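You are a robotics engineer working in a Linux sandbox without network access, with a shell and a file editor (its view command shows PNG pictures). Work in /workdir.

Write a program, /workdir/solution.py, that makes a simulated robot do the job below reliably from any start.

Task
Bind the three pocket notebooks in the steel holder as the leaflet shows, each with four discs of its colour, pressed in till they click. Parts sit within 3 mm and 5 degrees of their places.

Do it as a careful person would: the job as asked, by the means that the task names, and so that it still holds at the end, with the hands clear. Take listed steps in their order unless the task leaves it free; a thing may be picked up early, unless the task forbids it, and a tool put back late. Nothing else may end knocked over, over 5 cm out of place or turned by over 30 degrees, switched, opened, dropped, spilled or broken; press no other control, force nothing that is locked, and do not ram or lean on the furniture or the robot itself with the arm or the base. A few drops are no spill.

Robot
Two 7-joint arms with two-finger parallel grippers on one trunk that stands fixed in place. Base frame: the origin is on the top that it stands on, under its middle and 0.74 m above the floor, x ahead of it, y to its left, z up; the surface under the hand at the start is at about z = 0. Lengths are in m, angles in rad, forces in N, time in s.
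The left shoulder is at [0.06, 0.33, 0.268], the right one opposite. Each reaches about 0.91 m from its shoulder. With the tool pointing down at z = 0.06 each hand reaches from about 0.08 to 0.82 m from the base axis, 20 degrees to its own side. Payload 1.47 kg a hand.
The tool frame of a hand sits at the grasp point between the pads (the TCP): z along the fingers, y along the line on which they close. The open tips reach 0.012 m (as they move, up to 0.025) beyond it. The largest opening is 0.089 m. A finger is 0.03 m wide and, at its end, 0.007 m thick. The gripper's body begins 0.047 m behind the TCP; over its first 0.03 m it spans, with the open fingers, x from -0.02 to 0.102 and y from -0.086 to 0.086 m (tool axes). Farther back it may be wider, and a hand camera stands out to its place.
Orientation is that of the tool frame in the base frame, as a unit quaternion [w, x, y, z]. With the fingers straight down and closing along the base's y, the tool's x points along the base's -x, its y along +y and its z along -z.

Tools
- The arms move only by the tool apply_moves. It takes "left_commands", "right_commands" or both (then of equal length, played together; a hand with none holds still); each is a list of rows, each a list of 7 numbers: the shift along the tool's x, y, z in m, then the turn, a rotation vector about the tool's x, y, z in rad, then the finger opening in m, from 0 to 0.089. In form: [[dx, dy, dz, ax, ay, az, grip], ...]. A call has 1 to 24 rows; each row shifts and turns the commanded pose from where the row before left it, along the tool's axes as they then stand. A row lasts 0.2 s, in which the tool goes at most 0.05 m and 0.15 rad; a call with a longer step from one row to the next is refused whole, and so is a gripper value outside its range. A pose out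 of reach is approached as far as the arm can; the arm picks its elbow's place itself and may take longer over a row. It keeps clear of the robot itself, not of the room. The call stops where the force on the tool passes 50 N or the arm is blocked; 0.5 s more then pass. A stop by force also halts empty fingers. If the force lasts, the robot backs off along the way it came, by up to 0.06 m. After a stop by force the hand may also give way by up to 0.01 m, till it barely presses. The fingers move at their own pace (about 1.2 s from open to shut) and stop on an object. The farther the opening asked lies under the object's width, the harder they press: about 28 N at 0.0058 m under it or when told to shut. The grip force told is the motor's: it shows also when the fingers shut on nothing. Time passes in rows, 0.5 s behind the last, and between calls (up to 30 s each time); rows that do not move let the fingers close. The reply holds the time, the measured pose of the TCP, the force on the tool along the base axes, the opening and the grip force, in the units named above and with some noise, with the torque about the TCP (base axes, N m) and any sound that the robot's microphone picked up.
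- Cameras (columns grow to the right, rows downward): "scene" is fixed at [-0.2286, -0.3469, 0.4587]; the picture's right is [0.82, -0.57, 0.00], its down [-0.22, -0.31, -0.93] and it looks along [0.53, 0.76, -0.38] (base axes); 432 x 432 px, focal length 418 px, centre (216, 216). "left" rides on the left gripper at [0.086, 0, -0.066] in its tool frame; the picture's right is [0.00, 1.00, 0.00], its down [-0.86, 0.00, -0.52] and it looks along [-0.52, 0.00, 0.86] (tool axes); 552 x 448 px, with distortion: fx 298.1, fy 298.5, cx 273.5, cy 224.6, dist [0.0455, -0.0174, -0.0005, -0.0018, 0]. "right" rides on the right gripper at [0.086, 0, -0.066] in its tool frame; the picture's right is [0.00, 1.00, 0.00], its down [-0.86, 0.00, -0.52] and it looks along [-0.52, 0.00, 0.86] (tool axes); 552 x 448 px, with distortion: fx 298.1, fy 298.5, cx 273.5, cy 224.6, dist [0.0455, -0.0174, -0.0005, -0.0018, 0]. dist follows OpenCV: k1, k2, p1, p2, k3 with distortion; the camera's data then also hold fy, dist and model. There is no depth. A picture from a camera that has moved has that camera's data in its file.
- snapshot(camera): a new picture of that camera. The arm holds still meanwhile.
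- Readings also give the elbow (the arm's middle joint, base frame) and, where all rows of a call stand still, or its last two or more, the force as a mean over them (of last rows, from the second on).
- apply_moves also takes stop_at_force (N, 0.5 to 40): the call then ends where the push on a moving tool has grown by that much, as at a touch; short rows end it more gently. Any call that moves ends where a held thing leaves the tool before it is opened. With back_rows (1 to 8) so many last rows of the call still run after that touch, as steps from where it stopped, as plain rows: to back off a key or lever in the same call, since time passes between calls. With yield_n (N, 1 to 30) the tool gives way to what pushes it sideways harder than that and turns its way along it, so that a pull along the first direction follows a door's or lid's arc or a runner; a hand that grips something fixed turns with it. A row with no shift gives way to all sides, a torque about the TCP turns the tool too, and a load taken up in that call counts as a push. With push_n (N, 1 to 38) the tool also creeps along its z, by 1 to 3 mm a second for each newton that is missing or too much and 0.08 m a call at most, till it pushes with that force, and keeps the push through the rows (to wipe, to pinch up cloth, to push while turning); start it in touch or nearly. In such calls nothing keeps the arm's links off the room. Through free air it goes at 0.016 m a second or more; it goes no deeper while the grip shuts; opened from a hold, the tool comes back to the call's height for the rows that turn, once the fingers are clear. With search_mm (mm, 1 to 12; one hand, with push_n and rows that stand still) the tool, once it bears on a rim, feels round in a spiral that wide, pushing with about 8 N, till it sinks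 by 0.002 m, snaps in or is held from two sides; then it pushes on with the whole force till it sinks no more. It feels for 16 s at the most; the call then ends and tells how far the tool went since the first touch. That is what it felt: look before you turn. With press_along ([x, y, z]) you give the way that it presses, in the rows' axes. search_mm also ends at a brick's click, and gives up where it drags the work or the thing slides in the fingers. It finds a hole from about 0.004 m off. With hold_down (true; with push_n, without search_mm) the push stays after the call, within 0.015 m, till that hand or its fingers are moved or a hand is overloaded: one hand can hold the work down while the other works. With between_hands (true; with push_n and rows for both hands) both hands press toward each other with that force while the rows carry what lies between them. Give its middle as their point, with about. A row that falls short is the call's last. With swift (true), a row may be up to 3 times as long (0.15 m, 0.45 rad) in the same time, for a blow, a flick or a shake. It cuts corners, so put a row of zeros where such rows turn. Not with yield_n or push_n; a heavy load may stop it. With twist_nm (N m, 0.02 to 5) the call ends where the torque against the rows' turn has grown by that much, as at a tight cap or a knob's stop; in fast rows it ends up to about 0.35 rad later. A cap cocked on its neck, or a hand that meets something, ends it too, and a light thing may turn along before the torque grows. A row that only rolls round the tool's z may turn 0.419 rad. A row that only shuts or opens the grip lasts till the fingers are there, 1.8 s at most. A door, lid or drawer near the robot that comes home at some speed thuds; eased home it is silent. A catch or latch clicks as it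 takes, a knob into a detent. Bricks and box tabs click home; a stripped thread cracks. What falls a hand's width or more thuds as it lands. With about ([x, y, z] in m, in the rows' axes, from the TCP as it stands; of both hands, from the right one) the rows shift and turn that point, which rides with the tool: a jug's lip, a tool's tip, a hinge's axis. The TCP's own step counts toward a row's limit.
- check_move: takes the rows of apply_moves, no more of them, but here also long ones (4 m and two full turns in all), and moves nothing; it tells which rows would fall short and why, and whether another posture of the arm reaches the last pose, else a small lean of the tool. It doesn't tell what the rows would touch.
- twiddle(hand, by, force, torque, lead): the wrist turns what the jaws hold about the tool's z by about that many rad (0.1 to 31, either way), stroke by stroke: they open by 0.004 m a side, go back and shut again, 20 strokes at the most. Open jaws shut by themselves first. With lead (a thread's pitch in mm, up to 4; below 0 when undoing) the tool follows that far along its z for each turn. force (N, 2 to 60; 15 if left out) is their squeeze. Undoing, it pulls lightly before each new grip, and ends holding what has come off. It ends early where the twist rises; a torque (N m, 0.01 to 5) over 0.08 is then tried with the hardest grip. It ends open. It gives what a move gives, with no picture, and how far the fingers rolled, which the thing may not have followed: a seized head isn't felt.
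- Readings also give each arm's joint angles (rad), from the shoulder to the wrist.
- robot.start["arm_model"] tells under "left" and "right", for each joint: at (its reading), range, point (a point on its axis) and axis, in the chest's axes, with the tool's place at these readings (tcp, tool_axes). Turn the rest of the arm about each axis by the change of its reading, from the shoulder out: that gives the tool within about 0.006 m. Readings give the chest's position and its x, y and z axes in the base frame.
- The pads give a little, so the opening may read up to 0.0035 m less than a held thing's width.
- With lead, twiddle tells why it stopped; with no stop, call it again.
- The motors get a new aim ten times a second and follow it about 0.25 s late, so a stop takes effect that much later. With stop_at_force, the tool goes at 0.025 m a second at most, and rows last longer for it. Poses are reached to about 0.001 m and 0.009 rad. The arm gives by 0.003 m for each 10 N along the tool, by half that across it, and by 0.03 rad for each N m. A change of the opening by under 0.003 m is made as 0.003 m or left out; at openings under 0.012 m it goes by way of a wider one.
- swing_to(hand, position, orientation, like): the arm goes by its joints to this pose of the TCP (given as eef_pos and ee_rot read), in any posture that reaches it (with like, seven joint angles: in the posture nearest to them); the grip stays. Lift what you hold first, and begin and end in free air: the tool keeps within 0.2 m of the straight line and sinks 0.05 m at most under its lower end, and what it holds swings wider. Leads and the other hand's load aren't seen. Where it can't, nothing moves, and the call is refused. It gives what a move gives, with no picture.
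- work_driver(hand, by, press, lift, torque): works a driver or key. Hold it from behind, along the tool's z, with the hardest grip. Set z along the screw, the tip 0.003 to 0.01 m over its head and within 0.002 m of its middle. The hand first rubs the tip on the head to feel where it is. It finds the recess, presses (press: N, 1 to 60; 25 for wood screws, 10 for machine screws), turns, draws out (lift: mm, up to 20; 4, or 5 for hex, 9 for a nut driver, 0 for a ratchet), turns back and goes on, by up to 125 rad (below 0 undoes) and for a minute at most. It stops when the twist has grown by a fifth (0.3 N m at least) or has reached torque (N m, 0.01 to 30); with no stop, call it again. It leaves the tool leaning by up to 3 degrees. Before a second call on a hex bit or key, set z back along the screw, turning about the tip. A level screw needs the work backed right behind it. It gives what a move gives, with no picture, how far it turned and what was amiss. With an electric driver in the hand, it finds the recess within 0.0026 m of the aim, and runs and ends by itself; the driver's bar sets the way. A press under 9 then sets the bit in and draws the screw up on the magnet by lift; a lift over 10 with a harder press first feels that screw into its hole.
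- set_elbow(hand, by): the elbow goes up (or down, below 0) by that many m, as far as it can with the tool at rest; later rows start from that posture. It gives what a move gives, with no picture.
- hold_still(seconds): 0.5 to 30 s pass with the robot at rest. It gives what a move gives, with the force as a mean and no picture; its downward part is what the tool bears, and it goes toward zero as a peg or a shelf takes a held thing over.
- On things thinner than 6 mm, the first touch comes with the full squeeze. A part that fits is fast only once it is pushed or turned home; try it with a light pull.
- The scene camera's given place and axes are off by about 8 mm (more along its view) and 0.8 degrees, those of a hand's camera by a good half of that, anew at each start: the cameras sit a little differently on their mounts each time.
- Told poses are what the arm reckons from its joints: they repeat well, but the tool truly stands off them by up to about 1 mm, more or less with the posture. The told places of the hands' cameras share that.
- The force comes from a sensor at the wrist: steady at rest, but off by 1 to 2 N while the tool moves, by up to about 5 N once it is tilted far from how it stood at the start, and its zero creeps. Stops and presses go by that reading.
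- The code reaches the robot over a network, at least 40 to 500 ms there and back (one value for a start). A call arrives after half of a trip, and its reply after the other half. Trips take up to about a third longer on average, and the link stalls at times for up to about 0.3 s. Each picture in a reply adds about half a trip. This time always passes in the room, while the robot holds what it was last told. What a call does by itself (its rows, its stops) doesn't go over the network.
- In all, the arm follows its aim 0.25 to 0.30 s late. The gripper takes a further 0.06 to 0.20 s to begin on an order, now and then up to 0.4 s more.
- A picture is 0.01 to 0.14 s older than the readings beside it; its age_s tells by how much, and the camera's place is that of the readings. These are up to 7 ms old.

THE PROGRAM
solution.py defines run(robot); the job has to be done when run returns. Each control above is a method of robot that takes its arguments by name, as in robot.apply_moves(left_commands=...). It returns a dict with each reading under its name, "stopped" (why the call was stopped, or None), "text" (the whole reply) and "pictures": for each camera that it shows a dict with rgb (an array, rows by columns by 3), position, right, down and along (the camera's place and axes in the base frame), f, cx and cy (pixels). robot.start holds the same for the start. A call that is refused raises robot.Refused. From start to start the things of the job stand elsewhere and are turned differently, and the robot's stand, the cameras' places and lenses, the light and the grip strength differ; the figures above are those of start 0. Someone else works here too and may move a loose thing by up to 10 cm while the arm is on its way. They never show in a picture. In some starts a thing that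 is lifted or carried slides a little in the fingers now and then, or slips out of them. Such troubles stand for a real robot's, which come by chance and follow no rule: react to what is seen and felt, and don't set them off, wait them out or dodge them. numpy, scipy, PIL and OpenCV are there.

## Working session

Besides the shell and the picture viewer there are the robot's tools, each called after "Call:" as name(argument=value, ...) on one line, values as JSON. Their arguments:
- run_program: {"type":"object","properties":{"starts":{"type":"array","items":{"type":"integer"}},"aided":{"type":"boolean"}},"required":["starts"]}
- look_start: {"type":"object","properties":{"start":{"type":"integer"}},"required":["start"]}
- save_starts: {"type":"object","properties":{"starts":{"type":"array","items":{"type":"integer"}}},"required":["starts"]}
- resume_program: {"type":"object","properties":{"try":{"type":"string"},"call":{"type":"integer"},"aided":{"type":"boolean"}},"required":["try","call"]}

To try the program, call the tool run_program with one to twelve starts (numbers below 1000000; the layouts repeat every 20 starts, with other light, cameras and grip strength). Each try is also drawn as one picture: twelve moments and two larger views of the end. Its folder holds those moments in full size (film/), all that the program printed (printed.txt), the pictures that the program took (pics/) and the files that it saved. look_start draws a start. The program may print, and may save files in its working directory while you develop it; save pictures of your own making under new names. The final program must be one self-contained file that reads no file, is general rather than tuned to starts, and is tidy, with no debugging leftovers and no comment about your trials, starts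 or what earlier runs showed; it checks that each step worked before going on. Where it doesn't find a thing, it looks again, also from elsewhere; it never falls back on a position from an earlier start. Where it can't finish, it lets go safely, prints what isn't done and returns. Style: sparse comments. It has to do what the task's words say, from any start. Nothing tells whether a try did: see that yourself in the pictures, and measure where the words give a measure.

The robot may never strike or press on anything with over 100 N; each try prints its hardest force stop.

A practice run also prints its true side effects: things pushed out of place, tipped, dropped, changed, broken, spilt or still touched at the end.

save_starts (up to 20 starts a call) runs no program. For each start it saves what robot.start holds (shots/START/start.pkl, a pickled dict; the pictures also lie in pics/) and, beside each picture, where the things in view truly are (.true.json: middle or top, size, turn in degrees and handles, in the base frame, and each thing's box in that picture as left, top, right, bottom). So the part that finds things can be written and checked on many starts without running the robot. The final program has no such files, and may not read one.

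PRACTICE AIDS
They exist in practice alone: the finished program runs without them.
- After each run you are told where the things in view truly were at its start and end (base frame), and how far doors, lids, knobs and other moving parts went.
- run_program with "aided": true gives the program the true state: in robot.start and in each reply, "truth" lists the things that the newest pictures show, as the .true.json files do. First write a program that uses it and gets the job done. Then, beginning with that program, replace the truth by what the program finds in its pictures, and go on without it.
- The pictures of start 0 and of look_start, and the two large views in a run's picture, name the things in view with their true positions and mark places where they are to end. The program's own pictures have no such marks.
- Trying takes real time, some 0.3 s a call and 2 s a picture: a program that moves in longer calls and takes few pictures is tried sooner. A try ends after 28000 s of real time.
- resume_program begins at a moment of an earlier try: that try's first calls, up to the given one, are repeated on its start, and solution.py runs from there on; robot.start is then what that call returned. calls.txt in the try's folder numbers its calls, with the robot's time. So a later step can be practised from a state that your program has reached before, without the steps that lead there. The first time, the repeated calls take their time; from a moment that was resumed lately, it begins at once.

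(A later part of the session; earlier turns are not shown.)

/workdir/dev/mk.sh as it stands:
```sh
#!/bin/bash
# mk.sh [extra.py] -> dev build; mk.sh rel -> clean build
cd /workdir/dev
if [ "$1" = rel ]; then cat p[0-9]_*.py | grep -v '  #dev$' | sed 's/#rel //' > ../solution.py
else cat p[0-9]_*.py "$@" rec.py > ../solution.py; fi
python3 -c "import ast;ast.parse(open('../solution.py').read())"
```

```bash
cd /workdir/dev && cat p4_table.py
```

```text
# ---------------------------------------------------------------- the table

Way = namedtuple('Way', 'cost arm posture pose opening')


def cheapest(ways):
    return sorted(filter(None, ways), key=lambda way: way[0])


def solid(pose, half_x, half_y, top):
    return inverse(frame((*pose[:2, 3], 0), turn(2, heading(pose)))), np.array([half_x, half_y, top])


class Table:
    """Knows where the things are, and how the hands get among them."""

    def __init__(self, robot):
        self.robot, self.state = robot, robot.start
        self.random = np.random.default_rng(0)
        self.arms = [Arm(self, name) for name in HANDS]
        hands = [arm.pose[1, 3] for arm in self.arms]
        self.room = [min(-0.5, min(hands) - 0.2), max(0.5, max(hands) + 0.2)]
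        self.middle = np.mean(hands)
        self.holder = self.tray = None
        self.racked, self.seats, self.standing, self.fitted = {}, {}, set(), set()
        self.overviews, self.vacant, self.doubted, self.lost_at = [], [], set(), None
        self.clicks = 0

    def call(self, tool, **arguments):
        reply = getattr(self.robot, tool)(**arguments)
        if 'clock' in reply:
            self.state = reply
        self.clicks += any(sound in str(reply.get('heard')) for sound in ('snap', 'click'))
        return reply

    def pocket(self, colour):
        return self.holder @ shift(POCKETS[colour], 0, HELD_TOP)

    def slot(self, colour, number):
        return self.pocket(colour) @ shift(0, SLOTS[number], DISC_SEATED)

    def seat(self, number):
        return self.tray @ frame(TRAY_SEATS[number])

    def placed(self):
        """The corners of each part that is in the holder."""
        return ([carry(self.pocket(colour), BOOK_CORNERS) for colour in self.standing] +
                [carry(self.slot(*place), DISC_CORNERS) for place in self.fitted])

    # -------- room to move

    def leaflet_foot(self, y):
        foot = np.full(np.shape(y), 0.41 if self.holder is None else self.holder[0, 3] + 0.11)
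        for pose, size in [(self.tray, 0.105)] + [(book, 0.04) for book in self.racked.values()]:
            if pose is not None:
                foot = np.maximum(foot, pose[0, 3] + size - (abs(y - pose[1, 3]) - 0.1).clip(0))
        return foot

    def solids(self):
        things = [solid(self.holder, 9, 9, 0), solid(self.holder, *PLATE_HALF, PLATE_TOP),
                  solid(self.tray, *TRAY_HALF, TRAY_RAILS)]
        things += [solid(self.pocket(colour), 0.011, 0.058, RIM_TOP) for colour in COLOURS]
        things += [solid(book, *BOOK_HALF, book[2, 3])
                   for book in (*self.racked.values(), *map(self.pocket, self.standing))]
        discs = [self.seat(i) for i in self.seats] + [self.slot(*place) for place in self.fitted]
        return things + [solid(disc, 0.012, DISC_HALF, disc[2, 3] + DISC_RADIUS) for disc in discs]

    def gap(self, T, opening):
        balls = hand_balls(opening)
        return min((length((abs(carry(into @ T, balls[:, :3])) - half).clip(0)) - balls[:, 3]).min()
                   for into, half in self.solids())

    def way(self, arm, T, opening, rise):
        """How an arm comes down to a pose from above, if it can."""
        gap = self.gap(T, opening)
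        if gap < 0.002:
            return None
        cost, postures = arm.plan([shift(z=rise) @ T, T], arm.joints)
        if not np.isfinite(cost):
            return None
        return Way(cost + 1.5 * np.arccos(min(-T[2, 2], 1)) + 400 * max(0.005 - gap, 0), arm, postures[0], T, opening)

    def approach(self, ways):
        for way in cheapest(ways)[:6]:
            with suppress(NoWay):
                way.arm.travel(way.posture)
                if way.arm.reaches(way.pose):
                    return way
            dbg('shunned', way.arm.name, way.pose[:3, 3], way.posture, way.arm.clearance(way.posture))  #dev
            way.arm.shunned.append(way.posture)
        raise NoWay('no arm gets there')

    # -------- looking

    def look_at(self, point, distance, arms=None, slant=0.1, dislike=lambda yaw: 0):
        """A picture with the point in the part of the view that the fingers leave free."""
        options = []
        for arm, yaw, extra in itertools.product(arms or self.arms, np.arange(16) * np.pi / 8, (0, 0.2, -0.2)):
            axes = downward(yaw, 0.3 - slant - extra)
            eye = point + distance * turn(2, yaw) @ turn(1, -slant - extra) @ Z
            cost, q = arm.plan([frame(eye - axes @ arm.mount[:3, 3], axes)], arm.joints)
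            if np.isfinite(cost) and arm.clearance(q)[0] > 0.012 and arm.lowest(q)[0] > CRUISE:
                options.append((cost + 2 * abs(extra) + dislike(yaw), arm, q[0]))
        for _, arm, q in cheapest(options)[:8]:
            with suppress(NoWay):
                arm.travel(q)
                arm.set_grip(OPEN)
                return arm.look()
        raise NoWay('no camera gets there')

    def circle(self, point, distance, arms=None, slant=0.1, dislike=lambda yaw: 0):
        """Pictures of a point, each from another side."""
        yaws = []
        for _ in range(4):
            view = self.look_at(point, distance, arms, slant, lambda yaw: dislike(yaw) + sum(
                2 * max(np.cos(yaw - used) + 0.2, 0) ** 2 for used in yaws))
            yaws.append(heading(view.tool) + np.pi)
            yield view

    def scan(self, places):
        """The overviews that are still good, then new ones of these places."""
        yield from list(self.overviews)
        for x, y in places:
            try:
                view = self.look_at(np.array([x, np.clip(y, self.room[0] + 0.1, self.room[1] - 0.1), 0]), 0.4)
            except NoWay:
                continue
            self.overviews.append(view)
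            yield view

    def beside_holder(self, side):
        return self.holder[:2, 3] + [1, side] * np.array(
            [(-0.04, 0.22), (-0.12, 0.2), (0, 0.35), (0.05, 0.2), (-0.12, 0.33), (-0.12, 0), (0, -0.25)])

    def survey_holder(self):
        for arm in self.arms:
            share = calibrate(arm, [arm.look()])[1]  #dev
            dbg('fingers', share, arm.camera_error)  #dev
            #rel calibrate(arm, [arm.look()])
        for view in self.scan([(0.29, self.middle + y) for y in (0.08, -0.15, 0.3, -0.35, 0, 0.2, -0.25)]):
            holder, score = find_holder(view)
            dbg('find_holder', holder[:2, 3], score)  #dev
            if score > 0.6:
                self.holder = holder
                self.room = [min(self.room[0], holder[1, 3] - 0.52), max(self.room[1], holder[1, 3] + 0.52)]
                return self.choose_rests()
        raise Trouble('the holder is not found')

    def choose_rests(self):
        for arm in self.arms:
            outward = np.sign(arm.kin.shoulder[1]) * np.arange(0, 1.5, 0.1)
            options = [arm.plan([frame(arm.kin.shoulder + turn(2, a) @ [0.3, 0, 0.06], downward(a + np.pi))])
                       for a in outward]
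            arm.rest = cheapest((cost - 0.5 * abs(a), q) for a, (cost, q) in zip(outward, options))[0][1][0]
        for arm in self.arms:
            arm.stays = False

    def survey_discs(self):
        for view in self.scan(self.beside_holder(-1)):
            tray, score = find_tray(view)
            dbg('find_tray', tray[:2, 3], score)  #dev
            if score > 0.78:
                break
        else:
            raise Trouble('the disc tray is not found')
        self.tray, self.seats = tray, {}
        for view in itertools.islice(self.circle(tray[:3, 3], 0.27), 3):
            closer, score = find_tray(view)
            if score > 0.78:
                self.tray = facing(closer, tray)
            self.seats.update((i, colour) for i, colour in seat_colours(view, self.tray).items()
                              if all(length((self.seat(i) - seat)[:2, 3]) > 0.01 for seat in self.vacant))
            dbg('tray', self.tray[:2, 3], score, ''.join(self.seats.get(i, '-')[0] for i in range(12)))  #dev
            if len(self.seats) + len(self.fitted) >= len(TRAY_SEATS):
                break

    def survey_books(self):
        wanted = [colour for colour in COLOURS if colour not in self.standing]
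        books = []
        for view in self.scan(self.beside_holder(1)):
            for book in find_books(view):
                if not any(overlap(book, other) for other in (*books, *self.vacant, *map(self.pocket, self.standing))):
                    books.append(facing(book, self.holder))
            dbg('books', [b[:2, 3] for b in books])  #dev
            if len(books) >= len(wanted):
                break
        self.racked = self.name_books(books, wanted) if books else {}

    def name_books(self, books, colours):
        votes = np.zeros((len(books), len(colours)))
        for view in self.circle(np.mean(books, axis=0)[:3, 3] - 0.02 * Z, 0.26, slant=0.55,
                                dislike=lambda yaw: 4 * np.sin(yaw - heading(books[0])) ** 2):
            votes += np.nan_to_num([[cover_share(view, book, colour) for colour in colours] for book in books])
            rows, columns = linear_sum_assignment(-votes)
            dbg('votes', votes.ravel())  #dev
            if (votes[rows, columns] < 0.4).sum() <= (len(books) == len(colours)):
                return {colours[j]: books[i] for i, j in zip(rows, columns)}
        raise Trouble('the colours of the notebooks are not seen')

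    def find_stray(self, colour, side, size, reach, slack):
        """Searches the table for a fallen part; gives its pose, z along its upward normal."""
        for arm in self.arms:
            self.prepare(arm)
        near = self.beside_holder(side)[0] if self.lost_at is None else self.lost_at
        tried = []
        self.overviews.clear()
        for overview in self.scan([near, self.holder[:2, 3], *self.beside_holder(side)]):
            overview.hide(self.placed())
            for _, place in cheapest((length(place[:2] - near), place) for place, _ in patches(overview, colour, size)):
                if place[0] > self.leaflet_foot(place[1]) + 0.05 or any(length(place - p) < 0.02 for p in tried):
                    continue
                tried.append(place)
                outlines = []
                with suppress(NoWay):
                    for view in self.circle(place, 0.22 + size, slant=0.35):
                        view.hide(self.placed())
                        outlines += [planes for _, planes in cheapest(
                            (length(p - place), planes) for p, planes in patches(view, colour, size)
                            if length(p - place) < size)[:1]]
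                        if len(outlines) >= 3:
                            pose, share = fit_patches(np.concatenate(outlines), place, reach, slack)
                            print('stray', colour, pose[:3, 3], 'tilt %.0f share %.2f' % (np.degrees(np.arccos(pose[2, 2])), share), true_near(pose[:3, 3]))  #dev
                            if share > (0.75 if len(outlines) == 3 else 0.62):
                                return pose
        self.vacant.clear()
        raise Trouble(f'a {colour} part is not found')

    def prepare(self, arm):
        """Measures the holder and an arm's camera against each other, from two sides."""
        views = []
        for view in () if arm.calibrated else self.circle(self.holder[:3, 3] + 0.02 * Z, 0.25, [arm]):
            view.hide(self.placed())
            views.append(view)
            if len(views) > 1:
                holder, share = calibrate(arm, views[-2:], self.holder)
                dbg('calibrated', arm.name, share, arm.camera_error, holder[:3, 3], heading(holder))  #dev
                if share > 0.6:
                    self.holder, arm.calibrated = holder, True
                    break
        if not arm.calibrated:
            raise Trouble('the holder is not seen clearly')
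```

```bash
cd /workdir/dev && cat p5_job.py; cat rec.py
```

```text
# ---------------------------------------------------------------- the job

BOOK_GAP, DISC_GAP, RIM_GAP = 0.028, 0.018, 0.038
BOOK_RISE, DISC_DEPTH, RIM_DEPTH, RIM_ASIDE = 0.11, 0.0255, 0.0205, 0.013
BOOK_GRASPS, CORNER_GRASPS = (
    [frame((0, end * along, -0.014 + 0.005 * abs(lean)), downward(end * np.pi / 2, lean)) @ shift(z=-0.006)
     for end in (1, -1) for lean, along in kinds] for kinds in (
        ((0, 0), (.25, .005), (-.25, 0), (.5, .015), (.5, .03), (.75, .03), (.9, .036), (1.05, .038)),
        ((0, .055), (0, -.055), (.4, .06), (.8, .058))))
EDGE_GRASPS = [frame((0.012, along, -0.037), np.c_[-s * Y, s * Z, -X]) for along in (0.034, -0.034) for s in (1, -1)]
BOOK_TRIES = 0.001 * np.array([(0, 0), (0, 4), (0, -4), (3, 0), (-3, 0), (0, 8), (0, -8)])


class Job(Table):
    def work(self):
        for survey in (self.survey_holder, self.survey_discs, self.survey_books):
            self.persist(survey)
        for colour in COLOURS:
            self.persist(self.stand_book, colour, survey=self.survey_books)
        for _ in range(2):
            for place in self.open_slots():
                with suppress(Trouble):
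                    self.persist(self.fit_disc, *place, survey=self.survey_discs)
                self.free_hands()
            self.persist(self.inspect)
            if not self.open_slots():
                break

    def open_slots(self):
        return [place for place in itertools.product(COLOURS, range(len(SLOTS))) if place not in self.fitted]

    def persist(self, step, *arguments, survey=None):
        """Does a step; after a mishap it frees the hands, looks anew and tries again."""
        for attempt in range(6 if survey else 2):
            try:
                if attempt:
                    self.overviews.clear()
                    self.free_hands()
                    if survey:
                        survey()
                return step(*arguments)
            except (Trouble, self.robot.Refused) as trouble:
                reason = str(trouble)
                print('setback:', reason)
                print('   at', step.__name__, arguments, '#%d' % self.robot.n, odd_things())  #dev
        raise Trouble(reason)

    def put_down(self, ways):
        way = self.approach(ways)
        way.arm.go(shift(z=0.03) @ way.pose)
        self.push_down(way.arm, way.pose, 2, 0.002)
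        way.arm.set_grip(way.opening)

    def free_hands(self):
        """Puts back what a hand still holds, and lifts the hands."""
        for arm in sorted(self.arms, key=lambda arm: len(arm.load)):
            if len(arm.load) and arm.source.posture is not None:
                self.put_down([arm.source])
            elif len(arm.load):
                self.put_down(self.lay_ways(arm, arm.load[:, 2:].sum(1).max(), arm.source.opening))
            elif arm.grip == 0:
                arm.set_grip(arm.source.opening)
            arm.rise()

    def leave(self):
        with suppress(Trouble, self.robot.Refused):
            self.free_hands()
        for arm in self.arms:
            with suppress(Trouble, self.robot.Refused):
                if len(arm.load):
                    arm.line(shift(z=-arm.lowest(arm.joints)[0]) @ arm.aim, 0.004, stop_at_force=3)
                    arm.set_grip(arm.source.opening)
                arm.rise()
                if not arm.stays:
                    arm.park()

    def hover(self, pick, height):
        """A picture from that height over a grasp."""
        self.prepare(pick.arm)
        pick.arm.set_grip(pick.opening)
        self.approach([pick])
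        pick.arm.go(shift(z=height) @ pick.pose, settle=2)
        return pick.arm.look()

    def grasp(self, way, width, step=0.004):
        arm = way.arm
        arm.line(way.pose, step, stop_at_force=4)
        if length((arm.pose - way.pose)[:3, 3]) > 0.008:
            raise Trouble('something is in the way of the fingers')
        arm.source = way
        if not -0.003 < arm.set_grip(0) - width < 0.0025:
            raise Trouble('the fingers missed the part')

    def push_down(self, arm, goal, force, step, steer=0.0):
        """Goes down through the goal till it clicks or pushes with that force; gives the height over the goal."""
        zero, clicks = arm.read('force')[2], self.clicks
        arm.line(shift(z=-0.002) @ goal, step, stop_at_force=3)
        for _ in range(20):
            if self.clicks > clicks or arm.read('force')[2] - zero > force or arm.pose[2, 3] < goal[2, 3] - 0.007:
                break
            arm.line(shift(*steer * (goal - arm.pose)[:2, 3], -0.0022) @ arm.aim, 0.0012)
        return arm.pose[2, 3] - goal[2, 3]

    def inspect(self):
        """Looks the bound notebooks over; a disc that is not seen from any side counts as missing."""
        unseen = set(self.fitted)
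        for view in self.circle(self.holder[:3, 3] + HELD_TOP * Z, 0.22):
            dbg('inspect', np.array([view.share(place[0], carry(self.slot(*place), DISC_CROWN)) for place in sorted(unseen)]).round(2))  #dev
            unseen = {place for place in unseen if not view.share(place[0], carry(self.slot(*place), DISC_CROWN)) > 0.3}
            if not unseen:
                break
        self.fitted -= unseen

    # -------- from hand to hand

    def meetings(self, giver, offsets):
        """Poses and postures in which the two hands stand at one of these offsets, the best first."""
        arms, options = (giver, giver.other), []
        for axes in Rotation.random(6000, self.random).as_matrix():
            T = frame(self.random.uniform((0.22, -0.15, 0.24), (0.38, 0.15, 0.36)), axes)
            poses = T, T @ offsets[self.random.integers(len(offsets))]
            if all(P[2, 2] < 0 and P[1, 2] * np.sign(arm.kin.shoulder[1]) < -0.2 for arm, P in zip(arms, poses)):
                costs, paths = zip(*(arm.plan([P @ shift(z=-0.12), P]) for arm, P in zip(arms, poses)))
                if np.isfinite(sum(costs)):
                    a, b = (arm.kin.balls(path[1])[0] for arm, path in zip(arms, paths))
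                    gaps = length(a[:, None] - b) - RADII[:, None] - RADII
                    gaps[TOOL, TOOL] = np.inf
                    if gaps.min() > 0.02:
                        options.append((sum(costs), poses, paths))
        return cheapest(options)

    def hand_over(self, giver, held, grasps, opening, width):
        """Passes a part to the other hand, which takes it in one of these grasps; gives its pose in that hand."""
        taker = giver.other
        taker.set_grip(opening)
        for _, (here, there), paths in self.meetings(giver, [held @ grasp for grasp in grasps])[:5]:
            dbg('meeting', _, here[:3, 3], here[:3, 2], there[:3, 2])  #dev
            try:
                giver.travel(paths[0][1])
                giver.stays = True
                taker.travel(paths[1][0])
                if taker.reaches(there):
                    break
            except NoWay:
                pass
            finally:
                giver.stays = False
        else:
            raise NoWay('the hands cannot meet')
        try:
            taker.go(there @ shift(z=-0.045), 0.015, settle=1)
            taker.look()  #dev
            self.grasp(Way(0, taker, None, there, opening), width, 0.003)
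        except Trouble:
            taker.set_grip(opening)
            taker.line(there @ shift(z=-0.12))
            raise
        held = inverse(taker.pose) @ giver.pose @ held
        held[1, 3] = 0
        taker.load = np.c_[carry(inverse(taker.pose) @ giver.pose, giver.load[:, :3]), giver.load[:, 3]]
        giver.set_grip(giver.source.opening)
        giver.go(here @ shift(z=-0.12), 0.015)
        return held

    def lay_ways(self, arm, height, opening):
        """Ways for a hand to come down to that height over a bare part of the table."""
        spots = [spot for spot in carry(self.holder, box(np.arange(-.14, .13, .03), np.arange(-.3, .05, .03), [0.02]))
                 if all(length((abs(carry(into, spot)) - half).clip(0)) > 0.03 for into, half in self.solids()[1:])]
        return [self.way(arm, frame((x, y, height), downward(yaw)), opening, CRUISE)
                for x, y, _ in spots for yaw in np.arange(4) * np.pi / 2]

    # -------- notebooks

    def book_choices(self, book, colour, grasps):
        """Each grasp in which an arm reaches both a notebook and its pocket, with the two ways, the best first."""
        options = []
        for arm, grasp in itertools.product(self.arms, grasps):
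            pick, place = (self.way(arm, at @ grasp, BOOK_GAP, BOOK_RISE) for at in (book, self.pocket(colour)))
            if pick and place:
                options.append((pick.cost + place.cost + 0.1 * length(pick.posture - place.posture), grasp, pick, place))
        return cheapest(options)

    def lift_book(self, pick, book, width):
        """Gives the notebook's pose in the tool's frame."""
        arm = pick.arm
        self.grasp(pick, width)
        held = inverse(arm.pose) @ book
        arm.load = np.c_[carry(held, BOOK_CORNERS), np.zeros(8)]
        arm.go(shift(z=0.02) @ arm.aim, 0.006)
        return held

    def take_book(self, colour):
        """Lifts a standing notebook; gives the way to its pocket and its pose in the hand."""
        book = self.racked[colour]
        choices = self.book_choices(book, colour, BOOK_GRASPS) or self.book_choices(book, colour, CORNER_GRASPS)
        if not choices:
            raise NoWay(f'no arm reaches both the {colour} notebook and its pocket')
        _, grasp, pick, place = choices[0]
        dbg('BOOK', colour, pick.arm.name, pick.cost, place.cost, grasp[1, 3], np.arcsin(grasp[2, 0]))  #dev
        view = self.hover(pick, 0.048)
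        seen, share = trace_book(view, book, LEVEL)
        dbg('racked', (inverse(book) @ seen)[:3, 3], heading(seen) - heading(book), [cover_share(view, other, c) for c, other in self.racked.items()], share)  #dev
        if share < 0.55:
            self.vacant.append(book)
            raise Trouble(f'the {colour} notebook is not where it was')
        if colour not in self.doubted and any(wrong_cover(view, other, c) for c, other in self.racked.items()
                                              if length((other - book)[:2, 3]) < 0.1):
            self.doubted.add(colour)
            raise Trouble('the notebooks need a second look')
        return place, self.lift_book(pick._replace(pose=seen @ grasp), seen, 2 * BOOK_HALF[0])

    def fetch_book(self, colour):
        """The same for a fallen notebook. One that lies is taken by its edges and passed to the other hand."""
        cover = self.find_stray(colour, 1, 0.12, cover_reach, 0.0025)
        book = book_under(self.look_at(cover[:3, 3], 0.22), cover, colour)
        print('fallen', carry(book, -0.037 * Z), book[:3, 2], true_near(carry(book, -0.037 * Z), 0.03), '#%d' % self.robot.n)  #dev
        choices = self.book_choices(book, colour, BOOK_GRASPS) or self.book_choices(book, colour, CORNER_GRASPS)
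        if choices:
            _, grasp, pick, place = choices[0]
            self.hover(pick, 0.07)
            pick.arm.go(book @ shift(z=0.04) @ grasp)
            return place, self.lift_book(pick, book, 2 * BOOK_HALF[0])
        for pick in cheapest(self.way(arm, book @ grasp, OPEN, CRUISE) for arm in self.arms for grasp in EDGE_GRASPS):
            taker = pick.arm.other
            grasps = [grasp for grasp in BOOK_GRASPS if hands_apart(pick.pose, OPEN, book @ grasp, BOOK_GAP) > 0.012
                      and self.way(taker, self.pocket(colour) @ grasp, BOOK_GAP, BOOK_RISE)]
            print('edge', pick.arm.name, pick.cost, len(grasps))  #dev
            if grasps:
                self.hover(pick, 0.04)
                pick.arm.line(pick.pose @ shift(z=0.012), 0.002, stop_at_force=3)
                held = self.lift_book(pick._replace(pose=pick.arm.pose @ shift(z=-0.006)), book, BOOK_HEIGHT)
                held = self.hand_over(pick.arm, held, grasps, BOOK_GAP, 2 * BOOK_HALF[0])
                return self.way(taker, self.pocket(colour) @ inverse(held), BOOK_GAP, BOOK_RISE), held
        raise NoWay(f'no hand gets at the fallen {colour} notebook')

    def stand_book(self, colour):
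        place, held = self.take_book(colour) if colour in self.racked else self.fetch_book(colour)
        arm = self.approach([place]).arm
        arm.go(shift(z=0.055) @ self.pocket(colour) @ inverse(held), settle=2)
        view = arm.look()
        seen, share = trace_book(view, view.tool @ held, [.001, .005, .005, 0, 0, 0])
        slide = inverse(view.tool @ held) @ seen
        dbg('in hand', slide[:3, 3], rotvec(slide), share, carry(view.tool @ held, -0.037 * Z), true_near(carry(seen, -0.037 * Z), 0.04))  #dev
        if share > 0.5 and (length(slide[:3, 3]) > 0.0035 or length(rotvec(slide)) > 0.045):
            held = held @ slide
            print('slid', colour, (slide[:3, 3] * 1e3).round(1), rotvec(slide)[0].round(3))  #dev
        view.hide([carry(seen, BOOK_CORNERS), *self.placed()])
        holder, share = refine(view, self.holder, HOLDER_EDGES, LEVEL / 5, (4, 2))
        dbg('holder', holder[:3, 3] - self.holder[:3, 3], heading(holder), share)  #dev
        pocket = (holder if share > 0.5 else self.holder) @ shift(POCKETS[colour], 0, HELD_TOP)
        for x, y in BOOK_TRIES:
            goal = pocket @ shift(x, y) @ inverse(held)
            arm.go(shift(z=0.04) @ goal, settle=1)
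            if self.push_down(arm, goal, 4, 0.002) < 0.008:
                break
            print('book high', colour, (arm.pose - goal)[2, 3].round(4))  #dev
            arm.line(shift(z=0.006) @ arm.pose)
        else:
            raise Trouble(f'the {colour} notebook does not enter its pocket')
        arm.line(shift(z=0.0005) @ arm.pose)
        arm.set_grip(BOOK_GAP)
        arm.go(shift(z=0.048) @ goal, settle=2)
        seen, share = refine(arm.look(), pocket, BOOK_EDGES, [.002, .002, .005, .03, 0, .03], (10, 5, 2))
        dbg('standing', (inverse(pocket) @ seen)[:3, 3], rotvec(inverse(pocket) @ seen), share)  #dev
        if share < 0.5 or length((seen - pocket)[:3, 3]) > 0.005:
            raise Trouble(f'the {colour} notebook does not stand in its pocket')
        self.standing.add(colour)
        self.racked.pop(colour, None)

    # -------- discs

    def disc_ways(self, arm, disc, held=None):
        """Ways to take a standing disc or, given where one lies in the hand, to bring it there."""
        rise = CRUISE + DISC_RADIUS - disc[2, 3]
        return cheapest(self.way(arm, disc @ frame(rotation=downward(yaw, lean)) @ (
            shift(0.013 * lean, 0, -DISC_DEPTH) if held is None else frame(-held)), DISC_GAP, rise)
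            for yaw in (0, np.pi) for lean in np.arange(-4, 6) * 0.15)

    def rim_ways(self, arms, disc, aside):
        """Ways to just above a lying disc, with its middle that far aside of the fingers' middle."""
        return cheapest(self.way(arm, disc @ spin(0, -np.pi / 2) @ frame(rotation=downward(yaw, 3 * aside)) @
                                 shift(aside, 0, -RIM_DEPTH - 0.005), RIM_GAP, CRUISE - disc[2, 3])
                        for arm in arms for yaw in np.arange(36) * np.pi / 18)

    def disc_choices(self, discs, slot):
        """Each way to one of these standing discs for an arm that also reaches the slot, the best first."""
        options = []
        for arm in self.arms:
            places = self.disc_ways(arm, slot, DISC_DEPTH * Z)
            for disc in discs if places else ():
                for pick in self.disc_ways(arm, disc):
                    ahead = min(way.cost + 0.1 * length(way.posture - pick.posture) for way in places)
                    options.append((pick.cost + ahead + 0.3 * (not arm.calibrated), disc, pick))
        return cheapest(options)

    def sight_disc(self, pick, disc, colour):
        """Goes over a disc and looks; gives where it is, or None."""
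        seen, score = find_disc(self.hover(pick, 0.042), disc, colour, 0.008)
        dbg('seat', (inverse(disc) @ seen)[:3, 3], score, seen[:3, 3], true_near(seen[:3, 3]))  #dev
        return seen if score > 0.48 else None

    def lift_disc(self, pick, disc, width, step):
        """Gives the disc's middle in the tool's frame."""
        arm = pick.arm
        arm.go(pick.pose @ shift(z=-0.02))
        self.grasp(pick, width, step)
        self.seats = {i: colour for i, colour in self.seats.items() if length((self.seat(i) - disc)[:3, 3]) > 0.015}
        held = carry(inverse(arm.pose), disc[:3, 3]) * [1, 0, 1]
        arm.load = np.array([[*held, DISC_RADIUS]])
        arm.go(shift(z=0.012) @ arm.aim, 0.004)
        return held

    def take_disc(self, colour, slot):
        choices = self.disc_choices([self.seat(i) for i, c in self.seats.items() if c == colour], slot)
        if not choices:
            return self.fetch_disc(colour, slot)
        _, disc, pick = choices[0]
        dbg('DISC', colour, pick.arm.name, pick.cost, np.arcsin(pick.pose[2, 0]))  #dev
        seen = self.sight_disc(pick, disc, colour)
        if seen is None:
            self.vacant.append(disc)
            raise Trouble(f'the {colour} disc is not where it was')
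        pick = pick._replace(pose=seen @ inverse(disc) @ pick.pose)
        return pick.arm, self.lift_disc(pick, seen, 2 * DISC_HALF, 0.004)

    def fetch_disc(self, colour, slot):
        """Picks up a fallen disc. One that lies is taken by its rim and passed to the other hand."""
        flat = self.find_stray(colour, -1, 2 * DISC_RADIUS, disc_reach, 0.0007)
        if flat[2, 2] > np.cos(0.16):
            flat = frame(flat[:3, 3])
        disc = flat @ spin(2, np.arctan2(flat[2, 0], -flat[2, 1])) @ spin(0, np.pi / 2)
        givers = [arm for arm in self.arms if self.disc_ways(arm.other, slot, DISC_DEPTH * Z)]
        by_faces = [pick for _, _, pick in self.disc_choices([disc], slot)]
        by_rim = self.rim_ways(givers, disc, RIM_ASIDE)
        ways = by_faces or by_rim or cheapest(way for aside in (0, 0.01, -0.01)
                                              for way in self.rim_ways(self.arms, disc, aside))
        print('ways', len(by_faces), len(by_rim), len(ways), [(w.arm.name, round(w.cost, 2)) for w in ways[:1]], '#%d' % self.robot.n)  #dev
        if not ways:
            raise NoWay(f'no hand gets at the fallen {colour} disc')
        pick, arm = ways[0], ways[0].arm
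        seen = self.sight_disc(pick, disc, colour)
        if seen is not None:
            pick, disc = pick._replace(pose=seen @ inverse(disc) @ pick.pose), seen
        if by_faces:
            return arm, self.lift_disc(pick, disc, 2 * DISC_HALF, 0.002)
        self.lift_disc(pick._replace(pose=pick.pose @ shift(z=0.0085)), disc, 2 * DISC_RADIUS, 0.0012)
        if by_rim:
            held = frame((-RIM_ASIDE, 0, RIM_DEPTH), np.c_[-Y, Z, -X])
            grasps = [frame(rotation=downward(yaw)) @ shift(z=-DISC_DEPTH - 0.001) for yaw in (0, np.pi)]
            return arm.other, self.hand_over(arm, held, grasps, DISC_GAP, 2 * DISC_HALF)[:3, 3]
        self.put_down(self.lay_ways(arm, RIM_DEPTH + 0.0075, RIM_GAP))
        self.lost_at = arm.pose[:2, 3]
        raise Trouble(f'the fallen {colour} disc had to be moved into the open')

    def press_disc(self, arm, slot, grasp):
        """Presses till it clicks. Stopped high, it tries further along the edge; else further across it."""
        along, across = [0, 1.5, -1.5, 3, -3], [0, -3, 3, -6, 6]
        clicks = self.clicks
        while along and across:
            goal = slot @ shift(0.001 * across[0], 0.001 * along[0]) @ grasp
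            arm.go(shift(z=0.02) @ goal)
            height = self.push_down(arm, goal, 17, 0.0012, steer=1.0)
            dbg('pushed', height, arm.read('force'))  #dev
            if self.clicks > clicks:
                return
            print('no click', round(height, 4), (arm.pose - goal)[:2, 3], true_near(slot[:3, 3]))  #dev
            arm.line(shift(z=0.02) @ goal)
            (along if height > 0.004 else across).pop(0)
        raise Trouble('the disc does not click in')

    def fit_disc(self, colour, number):
        arm, held = self.take_disc(colour, self.slot(colour, number))
        slot = self.slot(colour, number)
        grasp = inverse(slot) @ self.approach(self.disc_ways(arm, slot, held)).pose
        arm.go(shift(z=0.028) @ slot @ grasp, settle=2)
        book, share = refine(arm.look(), self.pocket(colour), BOOK_EDGES, LEVEL / 4, (6, 3, 2))
        dbg('in hand', carry(arm.pose, held), true_near(carry(arm.pose, held), 0.02))  #dev
        dbg('book', (book - self.pocket(colour))[:3, 3], share)  #dev
        if share > 0.35:
            slot = book @ shift(0, SLOTS[number], DISC_SEATED)
        self.press_disc(arm, slot, grasp)
        self.fitted.add((colour, number))
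        arm.load = NO_LOAD
        arm.line(shift(z=0.0005) @ arm.pose)
        arm.set_grip(DISC_GAP)
        arm.line(shift(z=0.04) @ arm.aim, settle=2)
        seen, score = find_disc(arm.look(), slot, colour, 0.004)  #dev
        dbg('after', (inverse(slot) @ seen)[:3, 3], score, true_near(slot[:3, 3]))  #dev
        #rel _, score = find_disc(arm.look(), slot, colour, 0.004)
        if score < 0.38:
            self.inspect()
        if (colour, number) not in self.fitted:
            raise Trouble(f'the {colour} disc did not stay in its slot')


def run(robot):
    job = Job(robot)
    try:
        job.work()
    except Trouble as trouble:
        print('stopped:', trouble)
    job.leave()
    undone = [f'{colour} notebook' for colour in COLOURS if colour not in job.standing]
    undone += [f'{colour} disc {number + 1}' for colour, number in job.open_slots()]
    print('not done: ' + ', '.join(undone) if undone else 'all three notebooks are bound')

import pickle as _pk, time as _tm
import builtins as _bi
_trace = []
def print(*a):
    _trace.append(' '.join(map(str, a)))
    if not _trace[-1].startswith(' '): _bi.print(*a)
def dbg(*a): print('   ', *a)
_truth = []
def true_near(p, r=0.015):
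    return [(t['name'][:4], t['centre'], t.get('yaw'), t.get('tilt')) for t in _truth if 'centre' in t and np.linalg.norm(np.subtract(t['centre'], p)) < r]
def odd_things():
    ok = {'bind': (.026, .088, .087), 'pock': (.049, .045)}
    return [(t['name'][:4], t['centre'], t.get('yaw'), t.get('tilt')) for t in _truth if 'centre' in t and t['name'][:4] in ok and min(abs(t['centre'][2] - z) for z in ok[t['name'][:4]]) > .0015]
class _Rec:
    def __init__(s, r):
        s._r = r; s.start = r.start; s.Refused = r.Refused; s.log = [('start', {}, r.start)]; s.last = r.start; s.n = 0
    def __getattr__(s, name):
        def call(**k):
            t = _tm.time(); s.n += 1
            try: r = getattr(s._r, name)(**k)
            except s.Refused as e:
                print('  #%d %s REFUSED %s %s' % (s.n, name, e, k)); s.log.append((name, k, str(e))); raise
            s.log.append((name, k, r)); _truth[:] = r.get('truth') or _truth
            h = k.get('hand') or ('left' if 'left_commands' in k else 'right')
            if 'clock' in r:
                extra = {a: b for a, b in r.items() if not a.startswith(('left', 'right', 'chest', 'clock', 'text', 'truth', 'pictures', 'arm_model', 'stopped in', 'head')) and b}
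                if 'stopped' in extra: extra['stopped'] = extra['stopped'].split(';')[0].replace('the force on the tool changed by as much as was asked', 'touch')
                print('  #%d %s %s t%.0f' % (s.n, name[:5], h[0], r['clock']), len(k.get(h + '_commands', [])), {a: b for a, b in k.items() if a not in (h + '_commands', 'hand', 'position', 'orientation', 'like')} or '',
                      r[h + '_eef_pos'], 'F', r[h + '_force'], 'op', r[h + '_opening'], r[h + '_finger_force'],
                      ('q %s dq %.2f' % (np.round(r[h + '_joint angles'], 2).tolist(), abs(np.array(r[h + '_joint angles']) - k['like']).max()) if 'like' in k else ''), extra or '')
            else: print('  #%d %s %s' % (s.n, name, k.get('camera', r['text'])))
            return r
        return call
_run = run
def run(robot):
    r = _Rec(robot)
    np.set_printoptions(precision=4, suppress=True, linewidth=200)
    try: _run(r)
    finally:
        open('trace.txt', 'w').write('\n'.join(_trace) + '\n')
        _pk.dump([(n, k, {**x, 'pictures': {c: {a: b for a, b in p.items() if a != 'rgb'} for c, p in x['pictures'].items()}} if isinstance(x, dict) else x) for n, k, x in r.log], open('log.pkl', 'wb'))
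```

```bash
cd /workdir/dev && ./mk.sh && ls ../runs | tail -5 && df -h /workdir | tail -1
```

```text
022_start14
023_start15
024_start16
025_start14
026_start15
/dev/vda        252G  2.7G   79G   4% /
```

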